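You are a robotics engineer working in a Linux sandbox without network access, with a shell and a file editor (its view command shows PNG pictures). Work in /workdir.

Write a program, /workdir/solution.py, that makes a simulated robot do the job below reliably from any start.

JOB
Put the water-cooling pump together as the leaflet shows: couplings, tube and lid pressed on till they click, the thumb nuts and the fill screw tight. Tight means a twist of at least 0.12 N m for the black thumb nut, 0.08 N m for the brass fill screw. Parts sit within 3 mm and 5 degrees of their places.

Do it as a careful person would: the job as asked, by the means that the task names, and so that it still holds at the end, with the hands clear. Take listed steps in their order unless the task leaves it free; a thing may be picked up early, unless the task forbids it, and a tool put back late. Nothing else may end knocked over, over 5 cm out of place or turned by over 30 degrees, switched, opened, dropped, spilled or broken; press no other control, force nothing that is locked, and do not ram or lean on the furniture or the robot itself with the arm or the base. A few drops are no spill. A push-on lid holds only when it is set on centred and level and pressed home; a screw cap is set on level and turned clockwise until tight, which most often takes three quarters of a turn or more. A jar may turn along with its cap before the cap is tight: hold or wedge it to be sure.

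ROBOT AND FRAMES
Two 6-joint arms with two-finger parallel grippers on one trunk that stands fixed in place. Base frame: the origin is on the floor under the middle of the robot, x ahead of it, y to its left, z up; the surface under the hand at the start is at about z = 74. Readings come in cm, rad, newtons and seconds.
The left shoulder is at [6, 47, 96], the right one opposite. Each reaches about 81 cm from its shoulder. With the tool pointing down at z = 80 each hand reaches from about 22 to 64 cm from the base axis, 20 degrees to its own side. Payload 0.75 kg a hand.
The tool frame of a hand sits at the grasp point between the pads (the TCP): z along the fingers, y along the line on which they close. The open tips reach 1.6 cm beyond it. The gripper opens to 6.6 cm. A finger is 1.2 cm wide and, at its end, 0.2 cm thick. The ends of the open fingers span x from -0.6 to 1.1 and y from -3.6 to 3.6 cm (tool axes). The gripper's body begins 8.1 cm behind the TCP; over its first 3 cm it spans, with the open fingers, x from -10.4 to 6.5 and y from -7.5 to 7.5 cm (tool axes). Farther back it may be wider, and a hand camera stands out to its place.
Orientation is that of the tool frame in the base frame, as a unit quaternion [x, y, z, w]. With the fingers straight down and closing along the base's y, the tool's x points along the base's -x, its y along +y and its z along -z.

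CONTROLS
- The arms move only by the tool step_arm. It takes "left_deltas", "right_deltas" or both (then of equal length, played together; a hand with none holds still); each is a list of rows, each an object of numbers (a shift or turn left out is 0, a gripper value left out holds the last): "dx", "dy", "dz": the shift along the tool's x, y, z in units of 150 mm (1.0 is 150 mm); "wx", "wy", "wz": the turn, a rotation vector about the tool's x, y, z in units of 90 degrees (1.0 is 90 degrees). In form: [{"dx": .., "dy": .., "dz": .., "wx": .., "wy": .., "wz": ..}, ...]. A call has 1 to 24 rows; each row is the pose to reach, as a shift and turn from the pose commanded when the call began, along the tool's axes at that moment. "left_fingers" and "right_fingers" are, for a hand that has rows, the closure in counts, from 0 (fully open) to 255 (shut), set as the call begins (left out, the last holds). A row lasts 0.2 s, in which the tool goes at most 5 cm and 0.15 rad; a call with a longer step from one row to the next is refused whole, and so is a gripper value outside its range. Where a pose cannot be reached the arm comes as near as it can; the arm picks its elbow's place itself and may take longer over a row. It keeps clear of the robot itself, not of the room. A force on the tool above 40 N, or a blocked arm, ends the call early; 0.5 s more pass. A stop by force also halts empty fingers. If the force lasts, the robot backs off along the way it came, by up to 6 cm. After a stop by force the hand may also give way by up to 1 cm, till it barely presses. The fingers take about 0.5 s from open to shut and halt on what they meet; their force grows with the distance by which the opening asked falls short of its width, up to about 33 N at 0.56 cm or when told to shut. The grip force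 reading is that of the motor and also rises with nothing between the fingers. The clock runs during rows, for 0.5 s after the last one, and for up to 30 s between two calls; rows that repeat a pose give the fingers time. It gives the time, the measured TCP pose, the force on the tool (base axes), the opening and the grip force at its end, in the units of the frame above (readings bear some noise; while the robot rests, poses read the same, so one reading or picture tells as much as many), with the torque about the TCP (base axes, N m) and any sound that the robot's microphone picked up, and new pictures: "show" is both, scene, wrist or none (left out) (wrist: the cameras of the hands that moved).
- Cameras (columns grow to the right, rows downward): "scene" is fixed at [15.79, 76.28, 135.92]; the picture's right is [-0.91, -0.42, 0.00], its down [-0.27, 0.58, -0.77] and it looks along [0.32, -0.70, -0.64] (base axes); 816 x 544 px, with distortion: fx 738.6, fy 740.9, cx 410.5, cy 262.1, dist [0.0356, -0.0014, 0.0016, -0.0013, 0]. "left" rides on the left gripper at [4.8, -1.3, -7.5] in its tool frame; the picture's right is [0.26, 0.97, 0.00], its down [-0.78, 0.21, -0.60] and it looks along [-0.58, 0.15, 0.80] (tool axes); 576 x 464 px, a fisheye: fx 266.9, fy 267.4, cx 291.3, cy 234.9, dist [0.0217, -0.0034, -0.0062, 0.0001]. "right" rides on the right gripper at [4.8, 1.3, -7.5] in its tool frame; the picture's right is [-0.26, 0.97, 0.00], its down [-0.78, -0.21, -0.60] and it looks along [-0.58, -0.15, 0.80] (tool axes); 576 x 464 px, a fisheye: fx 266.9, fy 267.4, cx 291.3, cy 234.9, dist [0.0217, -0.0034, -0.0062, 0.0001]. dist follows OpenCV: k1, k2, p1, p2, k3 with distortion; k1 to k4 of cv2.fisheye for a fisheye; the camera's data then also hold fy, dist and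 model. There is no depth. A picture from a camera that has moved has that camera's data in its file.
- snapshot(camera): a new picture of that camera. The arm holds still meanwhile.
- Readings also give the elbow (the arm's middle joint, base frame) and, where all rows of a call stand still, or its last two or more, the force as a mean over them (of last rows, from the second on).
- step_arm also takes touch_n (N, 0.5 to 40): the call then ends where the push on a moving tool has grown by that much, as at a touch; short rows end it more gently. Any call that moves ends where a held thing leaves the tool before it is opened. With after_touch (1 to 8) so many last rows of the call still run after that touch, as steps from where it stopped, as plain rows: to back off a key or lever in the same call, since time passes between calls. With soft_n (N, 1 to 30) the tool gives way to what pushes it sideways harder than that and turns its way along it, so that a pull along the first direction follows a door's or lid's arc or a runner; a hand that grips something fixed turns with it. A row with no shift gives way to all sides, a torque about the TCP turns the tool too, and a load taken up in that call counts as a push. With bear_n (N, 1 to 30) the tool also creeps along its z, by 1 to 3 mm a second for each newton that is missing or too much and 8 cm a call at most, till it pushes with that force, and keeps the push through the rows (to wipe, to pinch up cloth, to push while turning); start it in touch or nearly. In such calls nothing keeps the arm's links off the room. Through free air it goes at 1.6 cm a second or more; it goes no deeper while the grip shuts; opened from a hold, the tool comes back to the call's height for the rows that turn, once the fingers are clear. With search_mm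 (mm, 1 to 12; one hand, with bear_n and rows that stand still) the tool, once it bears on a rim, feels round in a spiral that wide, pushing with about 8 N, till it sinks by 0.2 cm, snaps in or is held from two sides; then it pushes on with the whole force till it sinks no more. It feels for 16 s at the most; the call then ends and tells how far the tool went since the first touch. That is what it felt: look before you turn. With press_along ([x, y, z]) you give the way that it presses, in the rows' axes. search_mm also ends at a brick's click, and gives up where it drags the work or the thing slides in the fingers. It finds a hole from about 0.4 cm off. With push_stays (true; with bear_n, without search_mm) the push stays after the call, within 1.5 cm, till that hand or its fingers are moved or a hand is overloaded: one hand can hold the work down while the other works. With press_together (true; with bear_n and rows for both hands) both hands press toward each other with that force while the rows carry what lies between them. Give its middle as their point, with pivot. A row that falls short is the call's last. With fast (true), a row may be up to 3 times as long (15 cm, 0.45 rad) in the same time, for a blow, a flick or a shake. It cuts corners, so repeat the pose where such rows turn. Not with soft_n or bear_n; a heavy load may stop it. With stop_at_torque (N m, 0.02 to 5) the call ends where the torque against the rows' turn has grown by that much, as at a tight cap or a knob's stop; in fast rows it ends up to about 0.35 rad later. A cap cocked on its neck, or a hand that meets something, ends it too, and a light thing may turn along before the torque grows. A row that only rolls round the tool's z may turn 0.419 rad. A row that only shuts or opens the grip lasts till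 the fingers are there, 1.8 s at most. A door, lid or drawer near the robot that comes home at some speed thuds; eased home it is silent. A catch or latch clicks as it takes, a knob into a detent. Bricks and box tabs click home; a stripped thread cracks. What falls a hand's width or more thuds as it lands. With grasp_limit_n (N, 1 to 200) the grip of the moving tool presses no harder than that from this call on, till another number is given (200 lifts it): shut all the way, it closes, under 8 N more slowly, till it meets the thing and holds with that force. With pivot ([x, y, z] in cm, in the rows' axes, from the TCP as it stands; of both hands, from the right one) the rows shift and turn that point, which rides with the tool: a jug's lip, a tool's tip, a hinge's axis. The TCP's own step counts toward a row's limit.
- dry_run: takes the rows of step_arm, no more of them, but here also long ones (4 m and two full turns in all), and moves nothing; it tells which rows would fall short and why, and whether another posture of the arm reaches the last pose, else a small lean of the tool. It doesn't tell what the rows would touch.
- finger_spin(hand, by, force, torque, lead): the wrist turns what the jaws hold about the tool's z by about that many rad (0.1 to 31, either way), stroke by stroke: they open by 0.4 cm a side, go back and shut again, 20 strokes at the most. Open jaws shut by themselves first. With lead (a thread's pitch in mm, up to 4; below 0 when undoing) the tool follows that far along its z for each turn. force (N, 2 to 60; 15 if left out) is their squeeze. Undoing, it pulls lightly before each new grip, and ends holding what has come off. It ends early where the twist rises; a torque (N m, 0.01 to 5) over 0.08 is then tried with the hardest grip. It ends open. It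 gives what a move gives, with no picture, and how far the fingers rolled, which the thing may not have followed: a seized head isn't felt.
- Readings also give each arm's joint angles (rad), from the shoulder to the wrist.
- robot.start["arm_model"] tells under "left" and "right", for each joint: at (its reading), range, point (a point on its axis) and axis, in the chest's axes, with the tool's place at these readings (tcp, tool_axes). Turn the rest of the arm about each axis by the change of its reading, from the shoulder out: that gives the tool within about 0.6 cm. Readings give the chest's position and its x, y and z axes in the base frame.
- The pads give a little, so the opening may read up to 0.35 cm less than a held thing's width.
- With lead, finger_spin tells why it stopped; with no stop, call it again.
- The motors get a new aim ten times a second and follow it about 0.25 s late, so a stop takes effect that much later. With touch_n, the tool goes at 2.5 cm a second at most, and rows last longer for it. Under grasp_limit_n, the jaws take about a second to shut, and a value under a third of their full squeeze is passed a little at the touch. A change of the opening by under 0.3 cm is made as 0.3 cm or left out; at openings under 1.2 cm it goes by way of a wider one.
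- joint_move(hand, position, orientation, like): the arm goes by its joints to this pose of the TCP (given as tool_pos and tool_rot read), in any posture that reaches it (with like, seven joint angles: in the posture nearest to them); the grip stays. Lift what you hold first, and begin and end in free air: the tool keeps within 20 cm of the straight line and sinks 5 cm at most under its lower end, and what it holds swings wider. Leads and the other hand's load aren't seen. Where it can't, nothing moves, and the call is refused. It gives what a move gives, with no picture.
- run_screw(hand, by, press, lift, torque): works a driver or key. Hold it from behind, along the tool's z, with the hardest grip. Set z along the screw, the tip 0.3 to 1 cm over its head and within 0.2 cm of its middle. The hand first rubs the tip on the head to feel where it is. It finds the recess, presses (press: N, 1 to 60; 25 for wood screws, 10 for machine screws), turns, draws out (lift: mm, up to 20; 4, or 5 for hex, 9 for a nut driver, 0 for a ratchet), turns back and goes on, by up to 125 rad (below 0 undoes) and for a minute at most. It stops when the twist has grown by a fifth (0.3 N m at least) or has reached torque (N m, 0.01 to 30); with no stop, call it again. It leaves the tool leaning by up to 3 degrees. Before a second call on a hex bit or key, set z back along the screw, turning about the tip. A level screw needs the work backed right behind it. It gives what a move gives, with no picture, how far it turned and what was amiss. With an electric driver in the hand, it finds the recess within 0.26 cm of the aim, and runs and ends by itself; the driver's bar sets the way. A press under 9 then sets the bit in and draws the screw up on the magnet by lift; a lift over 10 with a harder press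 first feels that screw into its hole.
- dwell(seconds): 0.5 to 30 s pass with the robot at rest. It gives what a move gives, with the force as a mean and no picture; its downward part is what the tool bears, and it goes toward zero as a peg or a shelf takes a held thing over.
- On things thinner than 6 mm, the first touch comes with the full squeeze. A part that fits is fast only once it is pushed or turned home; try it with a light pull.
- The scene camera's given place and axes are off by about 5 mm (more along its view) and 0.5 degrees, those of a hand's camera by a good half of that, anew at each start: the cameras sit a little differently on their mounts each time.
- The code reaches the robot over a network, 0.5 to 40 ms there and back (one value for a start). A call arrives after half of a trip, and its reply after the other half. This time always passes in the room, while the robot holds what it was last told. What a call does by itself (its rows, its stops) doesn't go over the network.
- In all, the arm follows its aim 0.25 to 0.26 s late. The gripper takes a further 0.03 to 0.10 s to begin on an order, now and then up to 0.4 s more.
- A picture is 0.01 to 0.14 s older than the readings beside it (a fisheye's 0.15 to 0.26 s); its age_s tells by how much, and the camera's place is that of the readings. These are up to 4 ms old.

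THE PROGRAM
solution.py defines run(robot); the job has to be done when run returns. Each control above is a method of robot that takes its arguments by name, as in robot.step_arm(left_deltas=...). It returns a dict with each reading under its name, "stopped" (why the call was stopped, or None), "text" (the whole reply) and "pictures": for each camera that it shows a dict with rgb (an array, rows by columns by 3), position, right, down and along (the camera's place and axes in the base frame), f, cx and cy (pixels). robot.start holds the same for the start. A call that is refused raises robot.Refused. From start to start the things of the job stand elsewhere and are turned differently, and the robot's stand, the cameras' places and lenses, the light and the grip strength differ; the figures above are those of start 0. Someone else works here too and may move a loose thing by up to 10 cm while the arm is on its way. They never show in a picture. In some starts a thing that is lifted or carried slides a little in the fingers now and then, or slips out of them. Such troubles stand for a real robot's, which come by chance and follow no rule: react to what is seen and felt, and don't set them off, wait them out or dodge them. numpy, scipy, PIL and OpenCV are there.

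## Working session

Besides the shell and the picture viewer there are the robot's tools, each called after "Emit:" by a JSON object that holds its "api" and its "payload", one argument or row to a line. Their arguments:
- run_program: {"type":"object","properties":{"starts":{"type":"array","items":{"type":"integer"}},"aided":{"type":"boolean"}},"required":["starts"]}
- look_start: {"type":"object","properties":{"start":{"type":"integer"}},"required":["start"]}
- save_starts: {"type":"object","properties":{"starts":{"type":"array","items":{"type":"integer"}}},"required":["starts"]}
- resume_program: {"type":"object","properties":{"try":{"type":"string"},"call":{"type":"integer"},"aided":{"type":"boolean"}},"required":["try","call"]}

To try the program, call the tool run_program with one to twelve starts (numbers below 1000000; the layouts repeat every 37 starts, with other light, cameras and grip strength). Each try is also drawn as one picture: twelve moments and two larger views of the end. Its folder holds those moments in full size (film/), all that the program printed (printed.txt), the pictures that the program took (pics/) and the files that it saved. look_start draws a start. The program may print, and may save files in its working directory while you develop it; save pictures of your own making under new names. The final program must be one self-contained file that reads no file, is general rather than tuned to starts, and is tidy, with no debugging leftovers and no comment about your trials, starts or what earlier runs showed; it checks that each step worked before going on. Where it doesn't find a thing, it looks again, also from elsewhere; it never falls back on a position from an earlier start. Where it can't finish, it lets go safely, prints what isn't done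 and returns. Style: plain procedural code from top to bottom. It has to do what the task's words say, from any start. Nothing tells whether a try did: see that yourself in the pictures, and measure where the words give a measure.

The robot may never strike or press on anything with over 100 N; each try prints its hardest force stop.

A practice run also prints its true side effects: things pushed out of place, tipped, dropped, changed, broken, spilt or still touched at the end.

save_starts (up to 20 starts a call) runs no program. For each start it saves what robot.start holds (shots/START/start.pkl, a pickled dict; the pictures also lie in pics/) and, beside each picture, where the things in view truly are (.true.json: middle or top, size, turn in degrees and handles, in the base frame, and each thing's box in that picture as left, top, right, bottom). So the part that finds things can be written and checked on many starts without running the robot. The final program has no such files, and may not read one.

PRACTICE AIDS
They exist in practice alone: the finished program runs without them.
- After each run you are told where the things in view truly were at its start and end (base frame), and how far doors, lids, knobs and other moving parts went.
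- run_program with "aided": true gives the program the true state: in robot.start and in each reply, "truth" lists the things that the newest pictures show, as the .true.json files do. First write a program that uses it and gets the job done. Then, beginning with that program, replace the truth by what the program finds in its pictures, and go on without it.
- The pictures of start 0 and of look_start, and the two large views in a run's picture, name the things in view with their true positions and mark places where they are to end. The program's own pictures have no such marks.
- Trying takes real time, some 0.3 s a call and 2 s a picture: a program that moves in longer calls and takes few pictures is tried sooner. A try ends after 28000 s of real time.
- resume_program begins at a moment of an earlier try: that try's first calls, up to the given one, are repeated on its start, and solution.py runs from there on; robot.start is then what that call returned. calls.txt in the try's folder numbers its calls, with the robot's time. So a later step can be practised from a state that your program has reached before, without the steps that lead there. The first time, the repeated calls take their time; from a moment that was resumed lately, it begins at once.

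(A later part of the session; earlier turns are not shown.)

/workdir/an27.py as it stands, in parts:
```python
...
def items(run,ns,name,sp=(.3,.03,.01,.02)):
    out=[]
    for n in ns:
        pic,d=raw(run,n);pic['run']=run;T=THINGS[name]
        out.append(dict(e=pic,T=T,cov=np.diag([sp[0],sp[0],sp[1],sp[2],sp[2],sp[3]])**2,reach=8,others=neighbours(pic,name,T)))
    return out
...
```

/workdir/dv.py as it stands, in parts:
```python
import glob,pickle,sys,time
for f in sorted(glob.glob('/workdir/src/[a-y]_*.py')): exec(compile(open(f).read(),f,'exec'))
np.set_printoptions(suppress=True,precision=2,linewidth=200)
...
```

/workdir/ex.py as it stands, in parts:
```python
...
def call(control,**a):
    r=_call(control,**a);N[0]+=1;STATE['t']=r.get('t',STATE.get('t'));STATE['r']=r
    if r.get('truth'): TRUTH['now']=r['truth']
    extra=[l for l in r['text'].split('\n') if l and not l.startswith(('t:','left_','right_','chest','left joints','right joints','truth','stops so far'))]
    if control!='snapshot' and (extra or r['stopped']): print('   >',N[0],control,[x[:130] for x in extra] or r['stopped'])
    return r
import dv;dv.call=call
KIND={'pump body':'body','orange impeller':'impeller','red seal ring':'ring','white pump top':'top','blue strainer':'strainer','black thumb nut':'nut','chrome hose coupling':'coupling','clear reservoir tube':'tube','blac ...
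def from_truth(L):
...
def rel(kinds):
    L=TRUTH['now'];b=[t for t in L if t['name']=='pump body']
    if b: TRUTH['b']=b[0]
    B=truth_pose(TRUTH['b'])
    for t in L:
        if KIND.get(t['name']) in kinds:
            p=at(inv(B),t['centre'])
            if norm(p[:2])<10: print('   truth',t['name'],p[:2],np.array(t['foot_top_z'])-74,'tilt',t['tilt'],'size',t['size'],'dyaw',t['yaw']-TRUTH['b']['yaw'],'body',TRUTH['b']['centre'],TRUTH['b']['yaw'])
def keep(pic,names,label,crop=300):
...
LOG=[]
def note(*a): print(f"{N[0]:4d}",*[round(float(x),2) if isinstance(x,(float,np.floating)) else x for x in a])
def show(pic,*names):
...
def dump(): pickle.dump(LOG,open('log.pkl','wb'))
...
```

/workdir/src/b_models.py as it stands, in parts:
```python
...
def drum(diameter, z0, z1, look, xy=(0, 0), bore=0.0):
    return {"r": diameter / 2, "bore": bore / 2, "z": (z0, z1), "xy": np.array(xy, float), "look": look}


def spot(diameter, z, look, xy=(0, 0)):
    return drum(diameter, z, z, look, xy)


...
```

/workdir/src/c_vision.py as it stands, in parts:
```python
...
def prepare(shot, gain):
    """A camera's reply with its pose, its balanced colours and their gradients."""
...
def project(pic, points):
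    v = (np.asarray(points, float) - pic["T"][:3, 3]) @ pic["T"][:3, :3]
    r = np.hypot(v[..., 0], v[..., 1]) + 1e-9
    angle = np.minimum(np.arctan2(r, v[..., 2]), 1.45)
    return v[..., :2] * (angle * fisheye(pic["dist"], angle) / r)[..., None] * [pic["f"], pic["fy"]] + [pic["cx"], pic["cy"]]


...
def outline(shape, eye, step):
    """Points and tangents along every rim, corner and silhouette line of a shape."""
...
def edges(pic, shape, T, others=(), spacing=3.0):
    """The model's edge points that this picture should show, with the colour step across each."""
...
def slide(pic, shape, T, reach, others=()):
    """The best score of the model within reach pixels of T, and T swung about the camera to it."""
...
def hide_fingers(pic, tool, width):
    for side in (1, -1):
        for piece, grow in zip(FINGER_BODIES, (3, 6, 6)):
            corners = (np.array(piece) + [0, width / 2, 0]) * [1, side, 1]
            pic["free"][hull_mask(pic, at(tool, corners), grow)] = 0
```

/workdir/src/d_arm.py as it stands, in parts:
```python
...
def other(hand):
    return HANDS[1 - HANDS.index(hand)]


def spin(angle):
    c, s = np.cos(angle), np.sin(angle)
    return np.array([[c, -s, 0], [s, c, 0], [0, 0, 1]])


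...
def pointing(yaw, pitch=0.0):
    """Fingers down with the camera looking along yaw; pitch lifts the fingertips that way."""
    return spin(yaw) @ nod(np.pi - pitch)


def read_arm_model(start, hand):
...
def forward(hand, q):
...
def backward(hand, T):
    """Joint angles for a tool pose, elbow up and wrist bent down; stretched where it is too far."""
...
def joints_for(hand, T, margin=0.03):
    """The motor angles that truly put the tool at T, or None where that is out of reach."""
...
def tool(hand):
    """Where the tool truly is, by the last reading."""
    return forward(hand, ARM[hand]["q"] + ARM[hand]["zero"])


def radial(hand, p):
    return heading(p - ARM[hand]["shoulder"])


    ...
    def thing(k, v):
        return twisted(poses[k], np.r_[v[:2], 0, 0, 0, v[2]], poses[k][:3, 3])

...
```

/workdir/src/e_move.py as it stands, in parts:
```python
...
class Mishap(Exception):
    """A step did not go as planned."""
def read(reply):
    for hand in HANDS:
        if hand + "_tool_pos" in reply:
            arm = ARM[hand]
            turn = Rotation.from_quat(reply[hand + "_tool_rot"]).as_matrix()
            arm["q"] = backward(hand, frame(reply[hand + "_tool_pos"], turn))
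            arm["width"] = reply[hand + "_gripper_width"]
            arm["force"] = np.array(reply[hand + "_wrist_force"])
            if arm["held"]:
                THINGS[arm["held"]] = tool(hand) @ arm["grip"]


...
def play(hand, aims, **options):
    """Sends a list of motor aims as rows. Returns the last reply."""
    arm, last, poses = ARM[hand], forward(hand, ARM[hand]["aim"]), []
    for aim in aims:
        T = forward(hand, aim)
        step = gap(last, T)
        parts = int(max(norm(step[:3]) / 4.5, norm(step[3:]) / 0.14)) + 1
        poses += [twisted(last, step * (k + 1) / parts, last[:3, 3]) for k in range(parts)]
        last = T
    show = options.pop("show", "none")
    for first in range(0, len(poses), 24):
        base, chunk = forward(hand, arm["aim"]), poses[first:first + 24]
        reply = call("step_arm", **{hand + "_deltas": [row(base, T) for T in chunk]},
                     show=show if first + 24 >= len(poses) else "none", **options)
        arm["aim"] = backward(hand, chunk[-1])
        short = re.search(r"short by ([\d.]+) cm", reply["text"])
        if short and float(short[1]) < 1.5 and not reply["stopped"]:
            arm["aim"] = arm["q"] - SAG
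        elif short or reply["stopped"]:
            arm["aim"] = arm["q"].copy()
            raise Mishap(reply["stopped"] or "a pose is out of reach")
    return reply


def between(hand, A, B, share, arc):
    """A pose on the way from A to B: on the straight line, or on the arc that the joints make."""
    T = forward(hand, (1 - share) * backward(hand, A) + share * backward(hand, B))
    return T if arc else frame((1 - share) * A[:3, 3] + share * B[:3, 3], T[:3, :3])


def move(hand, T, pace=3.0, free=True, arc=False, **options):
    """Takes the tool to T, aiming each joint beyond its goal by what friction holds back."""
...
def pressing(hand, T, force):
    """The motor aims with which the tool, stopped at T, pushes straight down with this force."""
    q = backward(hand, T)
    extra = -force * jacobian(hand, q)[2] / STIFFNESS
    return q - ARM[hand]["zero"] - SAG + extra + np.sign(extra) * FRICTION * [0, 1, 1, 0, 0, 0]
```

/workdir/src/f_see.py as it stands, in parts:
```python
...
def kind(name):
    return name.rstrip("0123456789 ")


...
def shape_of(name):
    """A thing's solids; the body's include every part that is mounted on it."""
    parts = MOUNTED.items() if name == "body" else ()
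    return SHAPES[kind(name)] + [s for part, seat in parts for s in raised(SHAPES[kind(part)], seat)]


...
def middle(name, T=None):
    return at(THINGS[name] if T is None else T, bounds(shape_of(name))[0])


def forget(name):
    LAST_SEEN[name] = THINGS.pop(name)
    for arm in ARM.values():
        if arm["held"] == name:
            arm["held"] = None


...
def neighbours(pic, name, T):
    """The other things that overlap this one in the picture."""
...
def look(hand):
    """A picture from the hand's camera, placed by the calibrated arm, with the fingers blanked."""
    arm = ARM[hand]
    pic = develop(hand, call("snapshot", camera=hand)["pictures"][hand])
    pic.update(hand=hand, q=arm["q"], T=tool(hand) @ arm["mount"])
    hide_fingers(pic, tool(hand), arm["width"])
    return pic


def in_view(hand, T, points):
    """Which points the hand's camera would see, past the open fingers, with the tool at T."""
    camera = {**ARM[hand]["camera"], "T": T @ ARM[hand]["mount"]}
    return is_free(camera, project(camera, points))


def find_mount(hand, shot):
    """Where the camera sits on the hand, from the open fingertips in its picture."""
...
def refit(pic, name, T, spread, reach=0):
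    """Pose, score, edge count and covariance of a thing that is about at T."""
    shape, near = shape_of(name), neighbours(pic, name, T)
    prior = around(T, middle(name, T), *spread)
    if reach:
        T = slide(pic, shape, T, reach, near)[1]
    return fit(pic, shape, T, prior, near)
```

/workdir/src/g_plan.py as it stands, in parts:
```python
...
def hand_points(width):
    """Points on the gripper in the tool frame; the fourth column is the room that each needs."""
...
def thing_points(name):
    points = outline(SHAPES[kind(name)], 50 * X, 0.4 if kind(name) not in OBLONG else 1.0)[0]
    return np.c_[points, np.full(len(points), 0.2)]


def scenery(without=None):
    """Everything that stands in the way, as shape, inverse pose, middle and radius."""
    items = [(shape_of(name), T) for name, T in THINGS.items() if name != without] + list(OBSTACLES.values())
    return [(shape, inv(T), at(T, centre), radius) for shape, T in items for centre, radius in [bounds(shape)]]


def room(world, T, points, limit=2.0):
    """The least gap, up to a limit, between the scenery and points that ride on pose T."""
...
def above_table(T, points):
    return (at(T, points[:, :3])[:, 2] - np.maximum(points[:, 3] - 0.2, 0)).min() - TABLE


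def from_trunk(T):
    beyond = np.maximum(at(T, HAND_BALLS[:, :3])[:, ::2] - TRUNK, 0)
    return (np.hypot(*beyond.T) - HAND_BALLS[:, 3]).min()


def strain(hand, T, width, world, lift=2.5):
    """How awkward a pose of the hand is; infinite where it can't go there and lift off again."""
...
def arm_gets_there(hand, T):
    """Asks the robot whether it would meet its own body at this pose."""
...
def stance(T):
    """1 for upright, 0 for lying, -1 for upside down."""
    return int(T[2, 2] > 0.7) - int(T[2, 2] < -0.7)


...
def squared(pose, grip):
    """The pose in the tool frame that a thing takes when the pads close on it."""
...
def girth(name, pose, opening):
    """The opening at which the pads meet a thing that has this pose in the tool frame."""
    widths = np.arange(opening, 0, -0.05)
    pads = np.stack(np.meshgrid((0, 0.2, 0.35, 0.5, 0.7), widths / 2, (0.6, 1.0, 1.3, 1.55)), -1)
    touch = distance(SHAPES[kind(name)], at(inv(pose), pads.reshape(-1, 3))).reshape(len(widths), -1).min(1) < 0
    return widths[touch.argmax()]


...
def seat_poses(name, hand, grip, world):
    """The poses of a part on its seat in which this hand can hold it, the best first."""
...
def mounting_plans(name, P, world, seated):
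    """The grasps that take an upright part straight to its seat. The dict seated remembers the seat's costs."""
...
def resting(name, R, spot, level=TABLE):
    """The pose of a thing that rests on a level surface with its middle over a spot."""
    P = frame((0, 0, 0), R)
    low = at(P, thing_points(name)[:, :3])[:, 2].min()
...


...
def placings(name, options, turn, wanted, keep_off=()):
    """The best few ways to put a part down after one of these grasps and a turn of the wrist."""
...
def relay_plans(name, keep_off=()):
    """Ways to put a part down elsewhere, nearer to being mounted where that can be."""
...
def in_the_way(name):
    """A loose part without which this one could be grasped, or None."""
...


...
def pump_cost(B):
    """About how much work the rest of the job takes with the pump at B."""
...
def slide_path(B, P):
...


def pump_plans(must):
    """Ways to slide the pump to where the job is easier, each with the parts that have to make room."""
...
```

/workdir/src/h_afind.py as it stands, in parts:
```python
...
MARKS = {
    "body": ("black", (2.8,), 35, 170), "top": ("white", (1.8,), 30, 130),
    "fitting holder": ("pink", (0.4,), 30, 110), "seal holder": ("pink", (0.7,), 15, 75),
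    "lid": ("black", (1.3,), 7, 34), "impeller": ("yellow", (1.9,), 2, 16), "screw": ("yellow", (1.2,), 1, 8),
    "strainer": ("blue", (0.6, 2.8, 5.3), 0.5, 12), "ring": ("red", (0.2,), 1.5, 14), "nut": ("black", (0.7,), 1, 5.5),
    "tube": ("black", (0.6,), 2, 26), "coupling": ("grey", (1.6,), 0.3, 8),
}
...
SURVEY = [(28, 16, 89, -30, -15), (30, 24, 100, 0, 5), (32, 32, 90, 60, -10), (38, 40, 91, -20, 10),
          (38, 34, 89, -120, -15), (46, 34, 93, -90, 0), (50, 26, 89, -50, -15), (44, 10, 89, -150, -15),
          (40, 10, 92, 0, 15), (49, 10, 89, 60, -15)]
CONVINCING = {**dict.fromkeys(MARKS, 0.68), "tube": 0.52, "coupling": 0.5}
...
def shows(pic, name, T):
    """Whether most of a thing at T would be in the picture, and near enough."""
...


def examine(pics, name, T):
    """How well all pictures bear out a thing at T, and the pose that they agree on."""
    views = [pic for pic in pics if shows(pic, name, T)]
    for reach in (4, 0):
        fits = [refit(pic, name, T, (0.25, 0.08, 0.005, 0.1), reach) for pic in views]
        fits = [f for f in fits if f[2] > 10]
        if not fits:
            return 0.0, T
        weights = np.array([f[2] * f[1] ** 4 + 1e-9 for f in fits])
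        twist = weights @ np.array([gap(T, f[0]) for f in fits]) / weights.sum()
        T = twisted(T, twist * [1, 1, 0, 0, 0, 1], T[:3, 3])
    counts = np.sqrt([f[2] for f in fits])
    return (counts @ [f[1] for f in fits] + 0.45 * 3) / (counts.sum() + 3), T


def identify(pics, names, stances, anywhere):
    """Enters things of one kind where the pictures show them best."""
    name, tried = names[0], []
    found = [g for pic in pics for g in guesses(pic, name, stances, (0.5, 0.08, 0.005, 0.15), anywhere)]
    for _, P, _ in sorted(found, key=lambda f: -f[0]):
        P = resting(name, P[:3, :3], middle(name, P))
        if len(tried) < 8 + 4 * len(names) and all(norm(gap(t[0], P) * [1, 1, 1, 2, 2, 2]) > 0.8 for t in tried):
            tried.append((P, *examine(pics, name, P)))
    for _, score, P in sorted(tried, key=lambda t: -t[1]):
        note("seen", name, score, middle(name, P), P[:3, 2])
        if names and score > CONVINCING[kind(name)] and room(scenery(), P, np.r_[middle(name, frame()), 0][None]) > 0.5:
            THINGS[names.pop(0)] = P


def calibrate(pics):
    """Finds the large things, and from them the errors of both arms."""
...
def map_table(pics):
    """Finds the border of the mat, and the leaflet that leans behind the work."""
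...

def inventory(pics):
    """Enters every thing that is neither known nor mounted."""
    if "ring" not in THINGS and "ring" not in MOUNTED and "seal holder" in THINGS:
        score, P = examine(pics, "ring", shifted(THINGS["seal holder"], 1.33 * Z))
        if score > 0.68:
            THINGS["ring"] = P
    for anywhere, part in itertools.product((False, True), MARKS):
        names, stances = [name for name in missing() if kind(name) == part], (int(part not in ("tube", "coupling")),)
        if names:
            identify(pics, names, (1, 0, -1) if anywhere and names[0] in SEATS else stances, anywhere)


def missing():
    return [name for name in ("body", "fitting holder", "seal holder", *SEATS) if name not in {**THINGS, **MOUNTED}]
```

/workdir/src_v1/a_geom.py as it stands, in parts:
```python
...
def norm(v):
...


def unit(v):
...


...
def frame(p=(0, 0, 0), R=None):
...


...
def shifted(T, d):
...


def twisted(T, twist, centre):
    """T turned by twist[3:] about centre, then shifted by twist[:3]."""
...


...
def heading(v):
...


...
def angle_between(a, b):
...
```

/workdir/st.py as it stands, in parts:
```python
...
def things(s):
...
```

```bash
cd /workdir && cat > src/h_handle.py <<'EOF'

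# ---------------------------------------------------------------- getting about

def open_to(hand, width):
    play(hand, [ARM[hand]["aim"]] * 2, **{hand + "_fingers": int(np.clip(38.2 * (6.6 - width), 0, 255))})


def shut(hand, force):
    play(hand, [ARM[hand]["aim"]] * 3, **{hand + "_fingers": 255}, grasp_limit_n=force)


def settle(hand, T, tolerance=0.1, tries=3):
    """Moves to T until the readings show the tool within the tolerance. Returns what is left."""
    for _ in range(tries):
        move(hand, T, 1.2)
        miss = norm(gap(T, tool(hand))[:3] * [1, 1, 0.7])
        if miss < tolerance:
            break
    return miss


def rise(hand, height, pace=1.5):
    """Lifts the tool straight up, as far as the arm reaches."""
    for up in np.arange(height, 0.3, -1.0):
        if joints_for(hand, shifted(tool(hand), up * Z), 0.01) is not None:
            move(hand, shifted(tool(hand), up * Z), pace)
            return


def loaded_points(hand):
    """The points of the gripper and of what it holds, in the tool frame."""
    arm = ARM[hand]
    points = hand_points(round(arm["width"], 1))
    if not arm["held"]:
        return points
    load = thing_points(arm["held"])
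    return np.vstack([points, np.c_[at(arm["grip"], load[:, :3]), load[:, 3]]])


def leg_room(hand, A, B, arc, world, points):
    """The least gap around the hand on its way from A to B."""
    count = int(max(norm(gap(A, B)[:3]) / 1.5, np.abs(backward(hand, A) - backward(hand, B)).max() / 0.12)) + 2
    least = 2.0
    for share in np.linspace(0, 1, count):
        T = between(hand, A, B, share, arc)
        if from_trunk(T) < -0.6:
            return -1.0
        least = min(least, room(world, T, points), above_table(T, points))
    return least


def lifted(hand, T, z):
    """The reachable pose at height z that is nearest to being straight over T."""
    for back in (0, 2, 4, 7, 10, 14):
        U = shifted(T, max(0, z - T[2, 3]) * Z - back * way(radial(hand, T[:3, 3])))
        if joints_for(hand, U, 0.0) is not None:
            return U


def route(hand, start, goal, world, points):
    """The lowest clear way between two poses: its least gap, and its legs as (pose, arc)."""
    first, last = (max(0, 1.3 - min(room(world, T, points), above_table(T, points))) for T in (start, goal))
    best = (-9.0, [(goal, True)])
    for z in max(start[2, 3], goal[2, 3]) + np.array([0, 2, 4, 7, 10, 14, 18, 23]):
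        A, B = lifted(hand, start, z), lifted(hand, goal, z)
        if A is None or B is None:
            continue
        far = norm(gap(A, B)[:2]) > 1.5 or norm(gap(A, B)[3:]) > 0.15
        least = min(leg_room(hand, A, B, True, world, points) + (0 if far else max(first, last)),
                    leg_room(hand, start, A, False, world, points) + first,
                    leg_room(hand, B, goal, False, world, points) + last)
        best = max(best, (least, [(A, False), (B, True), (goal, False)]), key=lambda b: b[0])
        if least >= 1.2:
            break
    return best


def home(hand):
    return frame((27, 43 if hand == "left" else -43, 103), pointing(0))


def travel(hand, goal, pace=3.5):
    """Takes the hand to a pose by a clear way, with the other hand out of it."""
    if STATE["busy"] != hand:
        travel(other(hand), home(other(hand)))
    STATE["busy"] = hand
    world, points = scenery(ARM[hand]["held"]), loaded_points(hand)
    least, legs = route(hand, tool(hand), goal, world, points)
    if least < 1.2:
        via = frame(ARM[hand]["shoulder"] + 40 * way(0.6 * radial(hand, goal[:3, 3])) + 4 * Z, pointing(0))
        first, second = route(hand, tool(hand), via, world, points), route(hand, via, goal, world, points)
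        if min(first[0], second[0]) > least + 0.2:
            least, legs = min(first[0], second[0]), first[1] + second[1]
    if least < 0:
        raise Mishap("there is no clear way")
    for T, arc in legs:
        if norm(gap(tool(hand), T) * [1, 1, 1, 10, 10, 10]) > 0.5:
            move(hand, T, pace if arc else 0.7 * pace, arc=arc)


def below_top(name, T):
    """How far the fingertips of a tool at T are below the top of a thing."""
    points = outline(shape_of(name), 50 * X, 1.0)[0]
    return at(THINGS[name], points)[:, 2].max() - at(T, [0.35, 0, 1.6])[2]


def view_over(hand, name, T):
    """A pose near grasp T from which the camera sees the thing well."""
    points, world = at(THINGS[name], thing_points(name)[:, :3]), scenery()
    clear, ahead = below_top(name, T), np.cross(T[:3, 1], Z)
    best = (-9, shifted(T, 2.5 * Z))
    for up, back in itertools.product((2.5, 4.5, 1.2, 0.6), (0, 2, 4, 6, 9, -2, -4)):
        U = shifted(T, (clear + up) * Z - back * ahead)
        worth = in_view(hand, U, points).mean() - 0.015 * abs(back) - 0.02 * abs(up - 2.5)
        if worth > best[0] and strain(hand, U, 6.6, world, 0) < np.inf:
            best = (worth, U)
    return best[1]


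# ---------------------------------------------------------------- taking and putting down

def flipped(name, T):
    """A round thing's pose after it is turned end over end."""
    return twisted(T, np.r_[0, 0, 0, np.pi * unit(np.cross(T[:3, 2], Z + 0.1 * X))], middle(name, T))


def check_place(pic, name, reach):
    """Updates the pose of a resting thing from a close picture."""
    P = THINGS[name]
    spread = (0.6, 0.06, 0.006 if stance(P) else 0.03, 0.12)
    T, score, count, _ = refit(pic, name, P, spread, reach)
    note("check", name, score, count, gap(P, T))
    if kind(name) == "coupling":
        U, rival, _, _ = refit(pic, name, flipped(name, P), spread, reach)
        note("flipped", rival)
        T, score = (U, rival) if rival > score + 0.1 else (T, score)
    THINGS[name] = T
    show(pic, name)
    if score < CONVINCING[kind(name)] - 0.13 or count < 15:
        THINGS[name] = P
        forget(name)
        raise Mishap("the %s is not where it was" % name)


def check_width(hand):
    arm = ARM[hand]
    name = arm["held"]
    if not max(0.15, arm["girth"] - 0.6) < arm["width"] < arm["girth"] + 0.45:
        if arm["width"] < 0.15:
            forget(name)
        raise Mishap("the %s is not in the fingers as it should be" % name)


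def check_grip(hand, pic):
    """Updates the pose of the held thing from a picture, as it was taken or as it has slid since."""
    check_width(hand)
    arm, T = ARM[hand], tool(hand)
    name, taken = arm["held"], T @ arm["taken"]
    turn, pad = np.kron(np.eye(2), T[:3, :3]), at(T, [0.35, 0, 1.1])
    shape, near = shape_of(name), neighbours(pic, name, taken)

    def fitted(start, spread):
        return fit(pic, shape, start, (taken, pad, turn @ np.diag(spread) ** 2 @ turn.T), near, (8, 4, 2))[:2]

    firm = (0.15, 0.04, 0.1, 0.04, 0.04, 0.08) if name == "ring" else (0.15, 0.04, 0.06, 0.008, 0.015, 0.02)
    P, score = fitted(THINGS[name], firm)
    if score < 0.88:
        starts = [twisted(taken, np.r_[0, 0, 0, angle * T[:3, 1]], pad) for angle in (0, 0.25, -0.25, 0.5, -0.5)]
        slid, rival = max((fitted(slide(pic, shape, start, 24, near)[1], (0.6, 0.04, 0.6, firm[3], 0.3, firm[5]))
                           for start in starts), key=lambda f: f[1])
        note("rival", rival, gap(arm["taken"], inv(T) @ slid))
        if rival > max(score + 0.12, 0.6):
            P, score, arm["taken"] = slid, rival, inv(T) @ slid
    note("grip", name, score, gap(arm["taken"], inv(T) @ P), arm["width"])
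    if score > CONVINCING[kind(name)] - 0.2:
        arm["grip"], THINGS[name] = inv(T) @ P, P
    show(pic, name)


def close_on(name, plan):
    arm = ARM[plan["hand"]]
    grip = squared(inv(tool(plan["hand"])) @ THINGS[name], plan["hold"])
    shut(plan["hand"], plan["hold"]["squeeze"])
    arm.update(held=name, plan=plan, grip=grip, taken=grip, girth=girth(name, grip, plan["opening"]))
    note("took", name, arm["width"], arm["girth"])


def grasp_at(name, plan):
    """Looks at a thing from close by and closes the fingers on it as planned."""
    hand, before = plan["hand"], THINGS[name]
    FAILED.append((hand, plan["tool"]))
    if ARM[hand]["width"] < 6.4:
        open_to(hand, 6.6)
    travel(hand, view_over(hand, name, plan["tool"]))
    check_place(look(hand), name, 25)
    point, moved = at(before, plan["hold"]["point"]), gap(before, THINGS[name])
    turn = moved[5] if kind(name) in OBLONG or not stance(before) else 0
    T = twisted(plan["tool"], np.r_[at(THINGS[name], plan["hold"]["point"]) - point, 0, 0, turn], point)
    if (norm(moved * [1, 1, 1, 4, 4, 4]) > 2 or joints_for(hand, T, 0.0) is None
            or room(scenery(), T, hand_points(plan["opening"])) < -0.2):
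        raise Mishap("the %s lies a little elsewhere" % name)
    if plan["opening"] < 6.4:
        open_to(hand, plan["opening"])
    over = shifted(T, min(below_top(name, T) + 0.8, tool(hand)[2, 3] - T[2, 3]) * Z)
    if norm(gap(tool(hand), over)[:2]) > 3:
        travel(hand, over)
    settle(hand, over, 0.2, 2)
    if settle(hand, T, 0.12) > 0.45:
        raise Mishap("the fingers do not get down to the %s" % name)
    close_on(name, plan)
    try:
        check_width(hand)
    except Mishap:
        ARM[hand]["held"] = None
        open_to(hand, plan["opening"])
        raise
    FAILED.pop()


def take(name, plan):
    grasp_at(name, plan)
    rise(plan["hand"], 3.0)
    check_grip(plan["hand"], look(plan["hand"]))


def holding(hand, P):
    """The tool pose that holds the held thing at P."""
    return P @ inv(ARM[hand]["grip"])


def release(hand, width):
    arm = ARM[hand]
    play(hand, [arm["q"] - SAG])
    arm["held"] = None
    open_to(hand, width)


def step_back(hand, name):
    """Takes the open hand off a thing and a picture of it."""
    T = tool(hand)
    rise(hand, 1.5, 0.7)
    rise(hand, below_top(name, tool(hand)) + 1.0)
    open_to(hand, 6.6)
    travel(hand, view_over(hand, name, T))
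    return look(hand)


def set_down(hand, P):
    """Puts the held thing on the table at about P and sees how it has come to rest."""
    arm = ARM[hand]
    name = arm["held"]
    travel(hand, shifted(holding(hand, P), 2.0 * Z))
    check_grip(hand, look(hand))
    T = holding(hand, P)
    if joints_for(hand, T, 0.0) is None or above_table(T, hand_points(arm["plan"]["opening"])) < -0.25:
        raise Mishap("the %s has slid in the fingers" % name)
    settle(hand, shifted(T, 0.5 * Z), 0.3, 2)
    move(hand, shifted(tool(hand), (T[2, 3] - 0.1 - tool(hand)[2, 3]) * Z), 0.5)
    note("down", name, gap(P, THINGS[name]))
    check_width(hand)
    release(hand, arm["plan"]["hold"]["opening"])
    THINGS[name] = resting(name, P[:3, :3], middle(name))
    check_place(step_back(hand, name), name, 12)


def put_away(hand):
    """Puts down what the hand holds, wherever there is room."""
    arm = ARM[hand]
    name, plan = arm["held"], {**arm["plan"], "grip": arm["grip"]}
    found = next(itertools.chain(*(placings(name, [plan], 0, wanted) for wanted in (3, 2, 0))), None)
    if found is None:
        raise Mishap("there is no room to put the %s down" % name)
    set_down(hand, found["place"])


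def first_possible(plans):
    return next((plan for plan in itertools.islice(plans, 30) if arm_gets_there(plan["hand"], plan["tool"])), None)


def relay(name, keep_off=()):
    """Puts a part, or else what keeps the hand from it, on a better spot."""
    plan = first_possible(relay_plans(name, keep_off))
    if plan is None and in_the_way(name):
        P = THINGS[name]
        keep_off = [*keep_off, ([drum(12, -6, 6, "clear")], inv(frame(middle(name, P))), middle(name, P), 9.0)]
        name = in_the_way(name)
        plan = first_possible(relay_plans(name, keep_off))
    if plan is None:
        raise Mishap("the %s can't be grasped" % name)
    note("relay", name, plan["hand"], plan["tool"][:3, 3], plan["pitch"], plan["skew"], plan["place"][:3, 3])
    take(name, plan)
    set_down(plan["hand"], plan["place"])


def bring(name):
    """Gets a part upright into a hand that can mount it, by way of the table where needed."""
    for _ in range(6):
        plan = first_possible(mounting_plans(name, THINGS[name], scenery(), {}))
        if plan:
            note("bring", name, plan["hand"], plan["tool"][:3, 3])
            return take(name, plan)
        relay(name)
    raise Mishap("the %s does not get to the pump" % name)


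def level(B):
    return frame(np.r_[B[:2, 3], TABLE], spin(heading(B[:3, 0])))


def slide_pump(plan):
    """Draws the pump, which is too heavy to carry, over the mat."""
    hand = plan["hand"]
    grasp_at("body", plan)
    start, goal = tool(hand), holding(hand, plan["place"])
    goal[2, 3] = start[2, 3] + 0.5
    try:
        move(hand, shifted(start, 0.5 * Z), 0.5)
        move(hand, goal, 1.0)
        note("slid", gap(goal, tool(hand)), ARM[hand]["force"])
    finally:
        release(hand, 6.6)
        THINGS["body"] = level(THINGS["body"])
    check_place(step_back(hand, "body"), "body", 25)


def place_pump(must):
    """Moves the pump to where the hands can work on it from above, if that is needed or pays."""
    for _ in range(12):
        plan = first_possible(pump_plans(must or pump_cost(THINGS["body"]) == np.inf))
        if plan is None:
            return
        note("pump", plan["hand"], plan["pitch"], plan["place"][:3, 3], plan["blockers"], plan["cost"])
        if not plan["blockers"]:
            return slide_pump(plan)
        shape = SHAPES["body"]
        swept = [(shape, inv(T), T[:3, 3], 11.0) for T in slide_path(THINGS["body"], plan["place"])[::-2]]
        STATE["pump goal"] = plan["place"]
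        try:
            relay(plan["blockers"][0], swept)
        finally:
            del STATE["pump goal"]
EOF
cat > src/i_job.py <<'EOF'

# ---------------------------------------------------------------- mounting

# Heights over the seat: where a part is lined up, where it is lowered to, and what shows that it went in.
DESCENT = {"impeller": (2.1, 0.12, 0.9), "ring": (1.1, 1.1, 9), "top": (3.15, 1.9, 2.4), "nut": (1.0, 0.2, 9),
           "coupling": (1.15, 0.0, 0.7), "strainer": (1.4, 0.1, 0.6), "tube": (1.35, 0.05, 0.6), "lid": (1.2, 0.3, 9),
           "screw": (1.1, 0.45, 9)}
PRESSED = ("coupling", "tube", "lid")
# The turns that a thread takes, and the torque at which a stroke ends.
THREADS = {"nut": (6.0, 0.13), "screw": (4.9, 0.1)}
NUDGES = [(0, 0), (0, 0), (0.12, 0), (-0.12, 0), (0, 0.12), (0, -0.12), (0.22, 0), (-0.22, 0)]


def check_pump(pic, reach):
    """Updates the pump's pose from a picture. False if it isn't where it was."""
    B = level(THINGS["body"])
    T, score, count, _ = refit(pic, "body", B, (0.4, 0.06, 0.003, 0.03), reach)
    note("pump", score, count, gap(THINGS["body"], T))
    if score > 0.55 and count > 25:
        THINGS["body"] = T
    return score > 0.55 and count > 25


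def offset(name):
    """How far a part is from its seat, in the pump's axes."""
    return at(inv(THINGS["body"]), THINGS[name][:3, 3]) - SEATS[name]


def approach(name, hand):
    """Brings the held part over its seat. Returns the pose on the pump that it is to get."""
    arm = ARM[hand]
    poses = seat_poses(name, hand, arm["grip"], scenery(name))
    pose = next((p["pose"] for p in poses[:8] if arm_gets_there(hand, holding(hand, p["pose"]))), None)
    if pose is None:
        put_away(hand)
        raise Mishap("the hand can't take the %s to its seat" % name)
    local = inv(THINGS["body"]) @ pose
    travel(hand, shifted(holding(hand, pose), (HOVER[kind(name)] + 1.2) * Z))
    pic = look(hand)
    check_grip(hand, pic)
    if not check_pump(pic, 14):
        forget("body")
        raise Mishap("the pump is not where it was")
    return local


def over_seat(hand, local, height, nudge=(0, 0)):
    return shifted(holding(hand, THINGS["body"] @ local), height * Z + tool(hand)[:3, :2] @ nudge)


def line_up(name, hand, local, height, nudge, tolerance=0.07):
    """Holds the part at this height over its seat, centred by what the camera shows."""
    for _ in range(4):
        settle(hand, over_seat(hand, local, height, nudge), tolerance)
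        pic = look(hand)
        check_grip(hand, pic)
        check_pump(pic, 0)
        miss = norm((over_seat(hand, local, height, nudge) @ ARM[hand]["grip"] - THINGS[name])[:2, 3])
        seen("lined", name)
        if miss < tolerance:
            break
    show(pic, name, "body")
    slant = angle_between(ARM[hand]["grip"][:3, 2], -Z)
    if name != "top" and slant > (3.5 if kind(name) in THREADED else 8) * DEG or norm(offset(name)[:2]) > 0.8:
        rise(hand, HOVER[kind(name)] + 1.2 - height)
        put_away(hand)
        raise Mishap("the %s sits askew in the fingers" % name)


def sink(name, hand, height):
    """Lowers the held part to a height over its seat. Returns the height that it gets to."""
    move(hand, shifted(tool(hand), (height - offset(name)[2]) * Z), 0.5)
    check_width(hand)
    seen("sunk", name)
    return offset(name)[2]


def press_home(hand, T):
    """Pushes ever harder, with the tool at T, until there is a click."""
    clicks = STATE["clicks"]
    for force in range(6, 34, 3):
        play(hand, [pressing(hand, T, force)] * 3)
        if STATE["clicks"] > clicks or norm(ARM[hand]["force"]) > 34:
            break
    note("pressed", force, ARM[hand]["force"], STATE["clicks"] > clicks)
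    play(hand, [backward(hand, T) - ARM[hand]["zero"] - SAG] * 2)
    return STATE["clicks"] > clicks


def roll(hand, end, rate, **options):
    """Rolls the wrist toward this angle. Returns how far it got, and whether a torque stopped it."""
    arm = ARM[hand]
    start, by = arm["q"][5], np.clip(end - arm["aim"][5], -24 * rate, 24 * rate)
    count = min(24, int(abs(by) / rate) + 1)
    rows = [{"wz": float(by * (k + 1) / count / (90 * DEG))} for k in range(count)]
    stopped = call("step_arm", **{hand + "_deltas": rows}, **options)["stopped"]
    arm["aim"] = arm["q"].copy() if stopped else arm["aim"] + by * np.eye(6)[5]
    return arm["q"][5] - start, "torque" in (stopped or "")


def thread_takes(name, hand):
    """Gives the part its first stroke, and tries with a light pull whether the thread holds it."""
    STATE["turned"] = roll(hand, 2.85, 0.24, stop_at_torque=THREADS[kind(name)][1])[0]
    check_width(hand)
    before = tool(hand)
    move(hand, shifted(before, 0.5 * Z), 0.5)
    seen("pulled", name, gap(before, tool(hand))[:3], ARM[hand]["force"])
    if tool(hand)[2, 3] - before[2, 3] > 0.3:
        return False
    move(hand, before, 0.5)
    return True


def insert(name, hand, local, nudge):
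    """One try at setting the held part into its seat. True if it went in."""
    part = kind(name)
    start, depth, limit = DESCENT[part]
    if offset(name)[2] > HOVER[part] > start + 1:
        line_up(name, hand, local, HOVER[part], (0, 0), 0.25)
    line_up(name, hand, local, start, nudge)
    clicks = STATE["clicks"]
    if depth < start and sink(name, hand, depth) > limit:
        return False
    if part == "top":
        return sink(name, hand, -0.4) < 0.35
    if part in PRESSED:
        return STATE["clicks"] > clicks or press_home(hand, over_seat(hand, local, 0, nudge))
    return part not in THREADED or thread_takes(name, hand)


def screw_down(name, hand):
    """Turns the part, which its thread holds, stroke by stroke until it is tight."""
    arm, grip, stops = ARM[hand], MOUNTING[kind(name)], 0
    turns, torque = THREADS[kind(name)]
    for stroke in range(26):
        roll(hand, -2.8, 0.41)
        if stroke % 3 == 2 and not check_pump(look(hand), 6):
            raise Mishap("the pump is not where it was")
        R, left = pointing(heading(-tool(hand)[:3, 0])), max(0, 1 - STATE["turned"] / (2 * np.pi * turns))
        point = at(THINGS["body"], np.add(SEATS[name], grip["point"])) + left * (DESCENT[kind(name)][1] + 0.2) * Z
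        settle(hand, frame(point - R @ [grip["pad"][0], 0, grip["pad"][1]], R), 0.15)
        shut(hand, 200)
        turned, stopped = 0, False
        if abs(arm["width"] - arm["girth"]) < 0.4:
            turned, stopped = roll(hand, 2.85, 0.24 if left > 0.42 else 0.125, stop_at_torque=torque)
        STATE["turned"] += turned * (arm["width"] > 0.5)
        stops = (stops if turned < 1.0 else 0) + 1 if stopped else 0
        seen("stroke", name, STATE["turned"] / 2 / np.pi, turned, stopped, arm["width"])
        release(hand, grip["opening"])
        if stops > 1 or STATE["turned"] > 2 * np.pi * (turns + 3):
            return
    raise Mishap("the %s does not get tight" % name)


def check_seat(name, hand, local):
    """Looks whether the part that was let go sits on its seat."""
    pic = step_back(hand, "body" if name not in THINGS else name)
    THINGS[name] = THINGS["body"] @ local
    check_pump(pic, 6)
    P = THINGS["body"] @ local
    score = refit(pic, name, P, (0.08, 0.04, 0.015, 0.01))[1]
    THINGS[name], rival, _, _ = refit(pic, name, P, (0.3, 0.25, 0.1, 0.02), 8)
    seen("left", name, score, rival, THINGS[name][:3, 2])
    show(pic, name, "body")
    return score > CONVINCING[kind(name)] - 0.25 and score > rival - 0.15


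def mount(name, hand):
    part, arm = kind(name), ARM[hand]
    local = approach(name, hand)
    for nudge in NUDGES:
        if insert(name, hand, local, nudge):
            break
        rise(hand, DESCENT[part][0] + 0.4 - offset(name)[2], 0.5)
    else:
        rise(hand, HOVER[part])
        put_away(hand)
        raise Mishap("the %s does not go in" % name)
    release(hand, {"ring": 0.9, "impeller": 4.4}.get(part, MOUNTING[part]["opening"]))
    THINGS[name] = THINGS["body"] @ local
    if part in THREADED:
        screw_down(name, hand)
    if not check_seat(name, hand, local):
        raise Mishap("the %s does not sit right" % name)
    MOUNTED[name] = np.array(SEATS[name], float)
    del THINGS[name]


# ---------------------------------------------------------------- the job

def survey_poses():
    return [(hand, frame((x, side * y, z), pointing(side * yaw * DEG, pitch * DEG)))
            for hand, side in zip(HANDS, (1, -1)) for x, y, z, yaw, pitch in SURVEY]


def wake(start):
    for hand in HANDS:
        read_arm_model(start, hand)
    read(start)
    for hand in HANDS:
        arm = ARM[hand]
        arm["aim"] = arm["q"] - SAG
        arm["mount"] = arm["seen mount"] = find_mount(hand, start["pictures"][hand])[1]


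def survey():
    """Looks the table over with both hands, learns their errors and finds the things."""
    pics = []
    for hand, T in survey_poses():
        if STATE.get("busy") != hand:
            move(other(hand), home(other(hand)), 3.5, arc=True)
            STATE["busy"] = hand
        move(hand, T, 3.5, arc=True)
        pics.append(look(hand))
    calibrate(pics)
    map_table(pics)
    inventory(pics)


def search():
    """Looks for what is missing, first around where it was last seen, then everywhere."""
    name = missing()[0]
    centre = LAST_SEEN[name][:3, 3] * [1, 1, 0] if name in LAST_SEEN else np.array([40, 0, 0])
    points = centre + TABLE * Z + np.array([r * way(yaw) for r in (3, 7, 11) for yaw in YAWS])

    def worth(view):
        return -(in_view(*view, points) / np.linalg.norm(points - view[1][:3, 3], axis=1)).sum()

    busy, pics = STATE["busy"], []
    floor = TABLE + 13 + 6 * ("body" not in THINGS and "strainer" in MOUNTED) + 4 * bool(ARM[busy]["held"])
    rise(busy, floor - tool(busy)[2, 3])
    for count, (hand, T) in enumerate(sorted(survey_poses(), key=worth), 1):
        poses = (lifted(hand, T, floor + up) for up in (0, 4, 8, 12))
        T = next((U for U in poses if U is not None and room(scenery(ARM[hand]["held"]), U, loaded_points(hand)) > 1.5), None)
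        if T is not None:
            travel(hand, T)
            pics.append(look(hand))
        if count in (3, 6, 10, 20):
            inventory(pics, count > 3)
            if name in THINGS:
                return


def recover():
    """Brings the hands to rest, clear of the work, after a mishap."""
    hand = STATE["busy"]
    arm = ARM[hand]
    play(hand, [arm["q"] - SAG] * 5)
    name = arm["held"]
    if name and arm["width"] < 0.15:
        forget(name)
    elif name == "body" or name and "body" in THINGS and norm(offset(name) / [0.4, 0.4, DESCENT[kind(name)][0] - 0.4]) < 1:
        release(hand, arm["plan"]["opening"])
    elif name:
        arm["girth"] = arm["width"]
    rise(hand, 3)


def install(name):
    """One attempt at a step of the leaflet."""
    for needed in ("body", name):
        if needed not in THINGS:
            search()
    if "body" not in THINGS or name not in THINGS:
        raise Mishap("can't find: %s" % ", ".join(missing()))
    for hand in HANDS:
        arm = ARM[hand]
        if arm["held"] and (arm["held"] != name or arm["plan"]["place"] is not None):
            put_away(hand)
    if not any(arm["held"] for arm in ARM.values()):
        if not STATE.get("placed") or pump_cost(THINGS["body"]) == np.inf:
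            place_pump(False)
            STATE["placed"] = True
        bring(name)
    mount(name, next(hand for hand in HANDS if ARM[hand]["held"]))


def assemble():
    for name in SEATS:
        for attempt in range(8):
            if name in MOUNTED:
                break
            mark(name)
            try:
                install(name)
            except Mishap as mishap:
                print("%s: %s" % (name, mishap))
                recover()
        if name not in MOUNTED:
            return


def run(robot):
    STATE["robot"] = robot
    wake(robot.start)
    survey()
    assemble()
    finish()


def finish():
    for hand in HANDS:
        if ARM[hand]["held"]:
            put_away(hand)
    travel(STATE["busy"], home(STATE["busy"]))
    undone = [name for name in SEATS if name not in MOUNTED]
    print("Not done: " + ", ".join(undone) if undone else "The pump is assembled.")
EOF
python3 - <<'EOF'
p='/workdir/src/h_afind.py';s=open(p).read()
old=s[s.index('def inventory(pics):'):s.index('def missing():')]
new='''def inventory(pics, thorough=True):
    """Enters every thing that is neither known nor mounted."""
    if "ring" not in THINGS and "ring" not in MOUNTED and "seal holder" in THINGS:
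        score, P = examine(pics, "ring", shifted(THINGS["seal holder"], 1.33 * Z))
        if score > 0.68:
            THINGS["ring"] = P
    for anywhere, part in itertools.product((False, True)[:1 + thorough], MARKS):
        names = [name for name in missing() if kind(name) == part]
        if names:
            lost = names[0] in LAST_SEEN
            usual = stance(LAST_SEEN[names[0]]) if lost else int(part not in ("tube", "coupling"))
            others = [s for s in (1, 0, -1) if s != usual and (anywhere or lost) and names[0] in SEATS]
            identify(pics, names, [usual] + others, anywhere)


'''
s=s.replace(old,new)
s=s.replace('''    for _, score, P in sorted(tried, key=lambda t: -t[1]):''','''    for _, score, P in sorted(tried, key=lambda t: -t[1] - 0.04 * (stance(t[2]) == stances[0])):''')
open(p,'w').write(s)
EOF
cat > hx.py <<'EOF'
"""Dev harness: runs src/ with logging, truth comparisons and checkpoints."""
import glob,pickle,sys,time,os,traceback
SRC=os.environ.get('SRC','/workdir/src')
for f in sorted(glob.glob(SRC+'/[a-y]_*.py')): exec(compile(open(f).read(),f,'exec'))
np.set_printoptions(suppress=True,precision=2,linewidth=200)
N=[0];TRUTH={'all':[],'now':[]};LOOKLOG=[];MOVELOG=[];OUT=[None];LAST={}
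KIND={'pump body':'body','orange impeller':'impeller','red seal ring':'ring','white pump top':'top','blue strainer':'strainer','black thumb nut':'nut','chrome hose coupling':'coupling','clear reservoir tube':'tube','black reservoir lid':'lid','brass fill screw':'screw','fitting holder':'fitting holder','seal holder':'seal holder'}
def log(*a):
    if OUT[0] is None: OUT[0]=open('log.txt','a')
    print(f"{N[0]:4d}",*[round(float(x),2) if isinstance(x,(float,np.floating)) else x for x in a],file=OUT[0],flush=True)
note=log
_print=print
def print(*a,**k):
    if 'file' in k: return _print(*a,**k)
    log('PRINT',*a);LAST.setdefault('msgs',[]).append(f"{N[0]} "+' '.join(map(str,a)))
_call=call
def call(control,**a):
    N[0]+=1;r=_call(control,**a);LAST['r']=r;LAST['t']=r.get('t',LAST.get('t'))
    if r.get('truth') and control=='snapshot':
        TRUTH['now']=r['truth']
        for t in r['truth']:
            if t['name']=='pump body': TRUTH['b']=t
    extra=[l for l in r['text'].split('\n') if l and not l.startswith(('t:','left_','right_','chest','left joints','right joints','truth','stops so far'))]
    if control=='step_arm' and (extra or r['stopped']) and not any('torque grew' in x for x in extra): log('  >',[x[:200] for x in extra] or r['stopped'])
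    if control=='step_arm':
        h='left' if 'left_deltas' in a else 'right';MOVELOG.append((N[0],h,ARM[h]['q'].copy(),ARM[h]['force'].copy(),ARM[h]['width'],ARM[h]['held']))
    return r
def truth_of(name):
    C=[t for t in TRUTH['now'] if KIND.get(t['name'])==kind(name)]
    return min(C,key=lambda t:norm(np.array(t['centre'])-middle(name))) if C and name in THINGS else None
def seen(tag,name,*a):
    fresh=LAST['r'].get('pictures')
    if not fresh and tag in SNAP and TRUTH['now']: call('snapshot',camera=STATE['busy']);fresh=True
    t=truth_of(name) if fresh else None;s=''
    if t and 'b' in TRUTH:
        b=TRUTH['b'];B=frame(b['centre'][:2]+[74],spin(b['yaw']*DEG));p=at(inv(B),t['centre'][:2]+[t['foot_top_z'][0]])-SEATS[name]
        e=tool(STATE['busy'])[:3,:3].T@THINGS['body'][:3,:3]@(offset(name)-p)
        s=f"TRUE {p} tilt {t['tilt']} yaw {t['yaw']-b['yaw']:.0f} ERR {e} {STATE['busy']}"
    log(tag,name,offset(name),*a,s)
SNAP=set()
def draw(pic,items,z=2,gamma=.7):
    im=(255*(pic['rgb'][...,::-1]/255.)**gamma).astype(np.uint8)
    im=cv2.resize(im,None,fx=z,fy=z,interpolation=cv2.INTER_CUBIC)
    for k,(sh,T) in enumerate(items):
        e=edges(pic,sh,T,[it for j,it in enumerate(items) if j!=k])
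        for u in e['pixels']: cv2.circle(im,tuple(((u+.5)*z-.5).round().astype(int)),1 if z>2 else 0,(255,0,255) if k==0 else (0,255,255),-1)
    return im
def show(pic,*names):
    for d in LOOKLOG[::-1]:
        if d['n']==pic['n']: d.update(after={k:v.copy() for k,v in THINGS.items()},names=names);break
_look=look
def look(h):
    pic=_look(h);a=ARM[h];pic['n']=N[0];shot=LAST['r']['pictures'][h]
    os.makedirs('raw',exist_ok=True);cv2.imwrite(f'raw/{N[0]:04d}.png',shot['rgb'][:390,:,::-1],[cv2.IMWRITE_PNG_COMPRESSION,1])
    LOOKLOG.append(dict(n=N[0],hand=h,shot={k:v for k,v in shot.items() if k!='rgb'},T=pic['T'],q=a['q'].copy(),tool=tool(h),w=a['width'],held=a['held'],gain=a['gain'],grip=a.get('grip'),taken=a.get('taken'),things={k:v.copy() for k,v in THINGS.items()},mounted=dict(MOUNTED),truth=LAST['r'].get('truth')))
    return pic
def state(): return (ARM,THINGS,MOUNTED,LAST_SEEN,OBSTACLES,FAILED,N,TRUTH)
def save_logs(): pickle.dump((LOOKLOG,MOVELOG),open('logs.pkl','wb'))
def mark(name):
    log('=====',name,'t',LAST['t'],'cpu',time.process_time());os.makedirs('ck',exist_ok=True)
    pickle.dump((state(),{k:v for k,v in STATE.items() if k!='robot'}),open(f"ck/{N[0]}_{LAST['t']:.1f}_{ARM['left']['q'].sum()+ARM['right']['q'].sum():.3f}.pkl",'wb'));save_logs()
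def restore(f):
    old,st=pickle.load(open(f,'rb'));STATE.update(st)
    for a,b in zip(state(),old): a.clear();a.update(b) if isinstance(a,dict) else a.extend(b)
def resume(robot):
    STATE['robot']=robot;s=robot.start;LAST['t']=s['t'];LAST['r']=s
    for f in sorted(glob.glob('/workdir/runs/*/ck/*.pkl'),key=lambda f:abs(float(os.path.basename(f).split('_')[1])-s['t']))[:20]:
        restore(f)
        if all(norm(forward(h,ARM[h]['q'])[:3,3]-s[h+'_tool_pos'])<.1 for h in HANDS): log('resumed',f);return
    raise SystemExit('no checkpoint')
def main(robot,upto=None):
    try:
        if robot.start['t']>0: resume(robot);assemble();finish()
        else: run(robot)
    except Exception: log('CRASH',traceback.format_exc());_print(traceback.format_exc()[-400:])
    save_logs();log('END t',LAST['t'],'cpu',time.process_time())
    _print(len(MOUNTED),'mounted;',len(LAST.get('msgs',[]))-1,'mishaps')
def raw(run,n,after=True):
    if LAST.get('run')!=run:
        LAST['run']=run;LAST['looks']=pickle.load(open(f'/workdir/runs/{run}/logs.pkl','rb'))[0]
        restore(max(glob.glob(f'/workdir/runs/{run}/ck/*.pkl'),key=lambda f:int(os.path.basename(f).split('_')[0])))
    d=min(LAST['looks'],key=lambda d:abs(d['n']-n));rgb=cv2.imread(f"/workdir/runs/{run}/raw/{d['n']:04d}.png")[...,::-1]
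    pic=prepare({**d['shot'],'rgb':rgb},d['gain']);pic.update(T=d['T'],hand=d['hand'],q=d['q'],n=d['n']);hide_fingers(pic,d['tool'],d['w'])
    THINGS.clear();THINGS.update(d.get('after',d['things']) if after else d['things']);MOUNTED.clear();MOUNTED.update(d['mounted'])
    ARM[d['hand']].update(q=d['q'],width=d['w'],held=d['held'],grip=d['grip'],taken=d['taken']);return pic,d
EOF
cat > solution.py <<'EOF'
import sys; sys.path.insert(0,'/workdir')
import hx
def run(robot):
    hx.SNAP.update(('sunk',))
    hx.main(robot)
EOF
cat > vw.py <<'EOF'
# vw.py RUN n[:name[:crop]] ...  -> v/a.png
from hx import *
import hx
hx.note=lambda *a:None
ims=[];run=sys.argv[1]
for a in sys.argv[2:]:
    if '_start' in a: run=a;continue
    a=a.split(':');pic,d=raw(run,int(a[0]));names=[a[1]] if len(a)>1 and a[1] else list(d.get('names',[]))
    names=[n for n in names if n in THINGS];crop=int(a[2]) if len(a)>2 else (260 if names else 0)
    z=480/crop if crop else 480/576
    im=draw(pic,[(shape_of(n),THINGS[n]) for n in names],z=z)
    if crop: im=cv2.getRectSubPix(im,(480,400),tuple(map(float,np.clip(project(pic,middle(names[0])) if names else np.array([288,130.]),[0,crop*.41],576)*z)))
    else: im=cv2.copyMakeBorder(im,0,400-im.shape[0],0,480-im.shape[1],0)
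    cv2.putText(im,f"{run[4:]} {d['n']} {' '.join(names)}",(5,15),0,.5,(0,255,255),1);ims.append(im)
n=min(len(ims),3)
while len(ims)%n: ims.append(ims[0]*0)
cv2.imwrite('v/a.png',np.vstack([np.hstack(ims[i:i+n]) for i in range(0,len(ims),n)]))
EOF
python3 -c "import hx" ; cat an36.txt | tail -6; python3 -m pyflakes --version 2>/dev/null
```

```text
123 [] (0.2, ['coupling 2 0.1cm 89deg', 'leaflet [ 0.63  1.16 -0.01]']) [13.  2. 16.]
114 [] (0.17, ['leaflet [ 0.64  0.56 -0.  ]']) [13.  2. 14.]
136 [] (0.24, []) [13.  2. 18.]
107 [] (0.41, ['leaflet [ 0.85 -2.04 -0.  ]']) [12.  2. 18.]
105 [] (0.25, ['leaflet [ 0.68 -1.68 -0.  ]']) [12.  2. 22.]
111 [] (0.17, ['leaflet [ 0.26 -1.92 -0.01]']) [13.  2. 15.]
```

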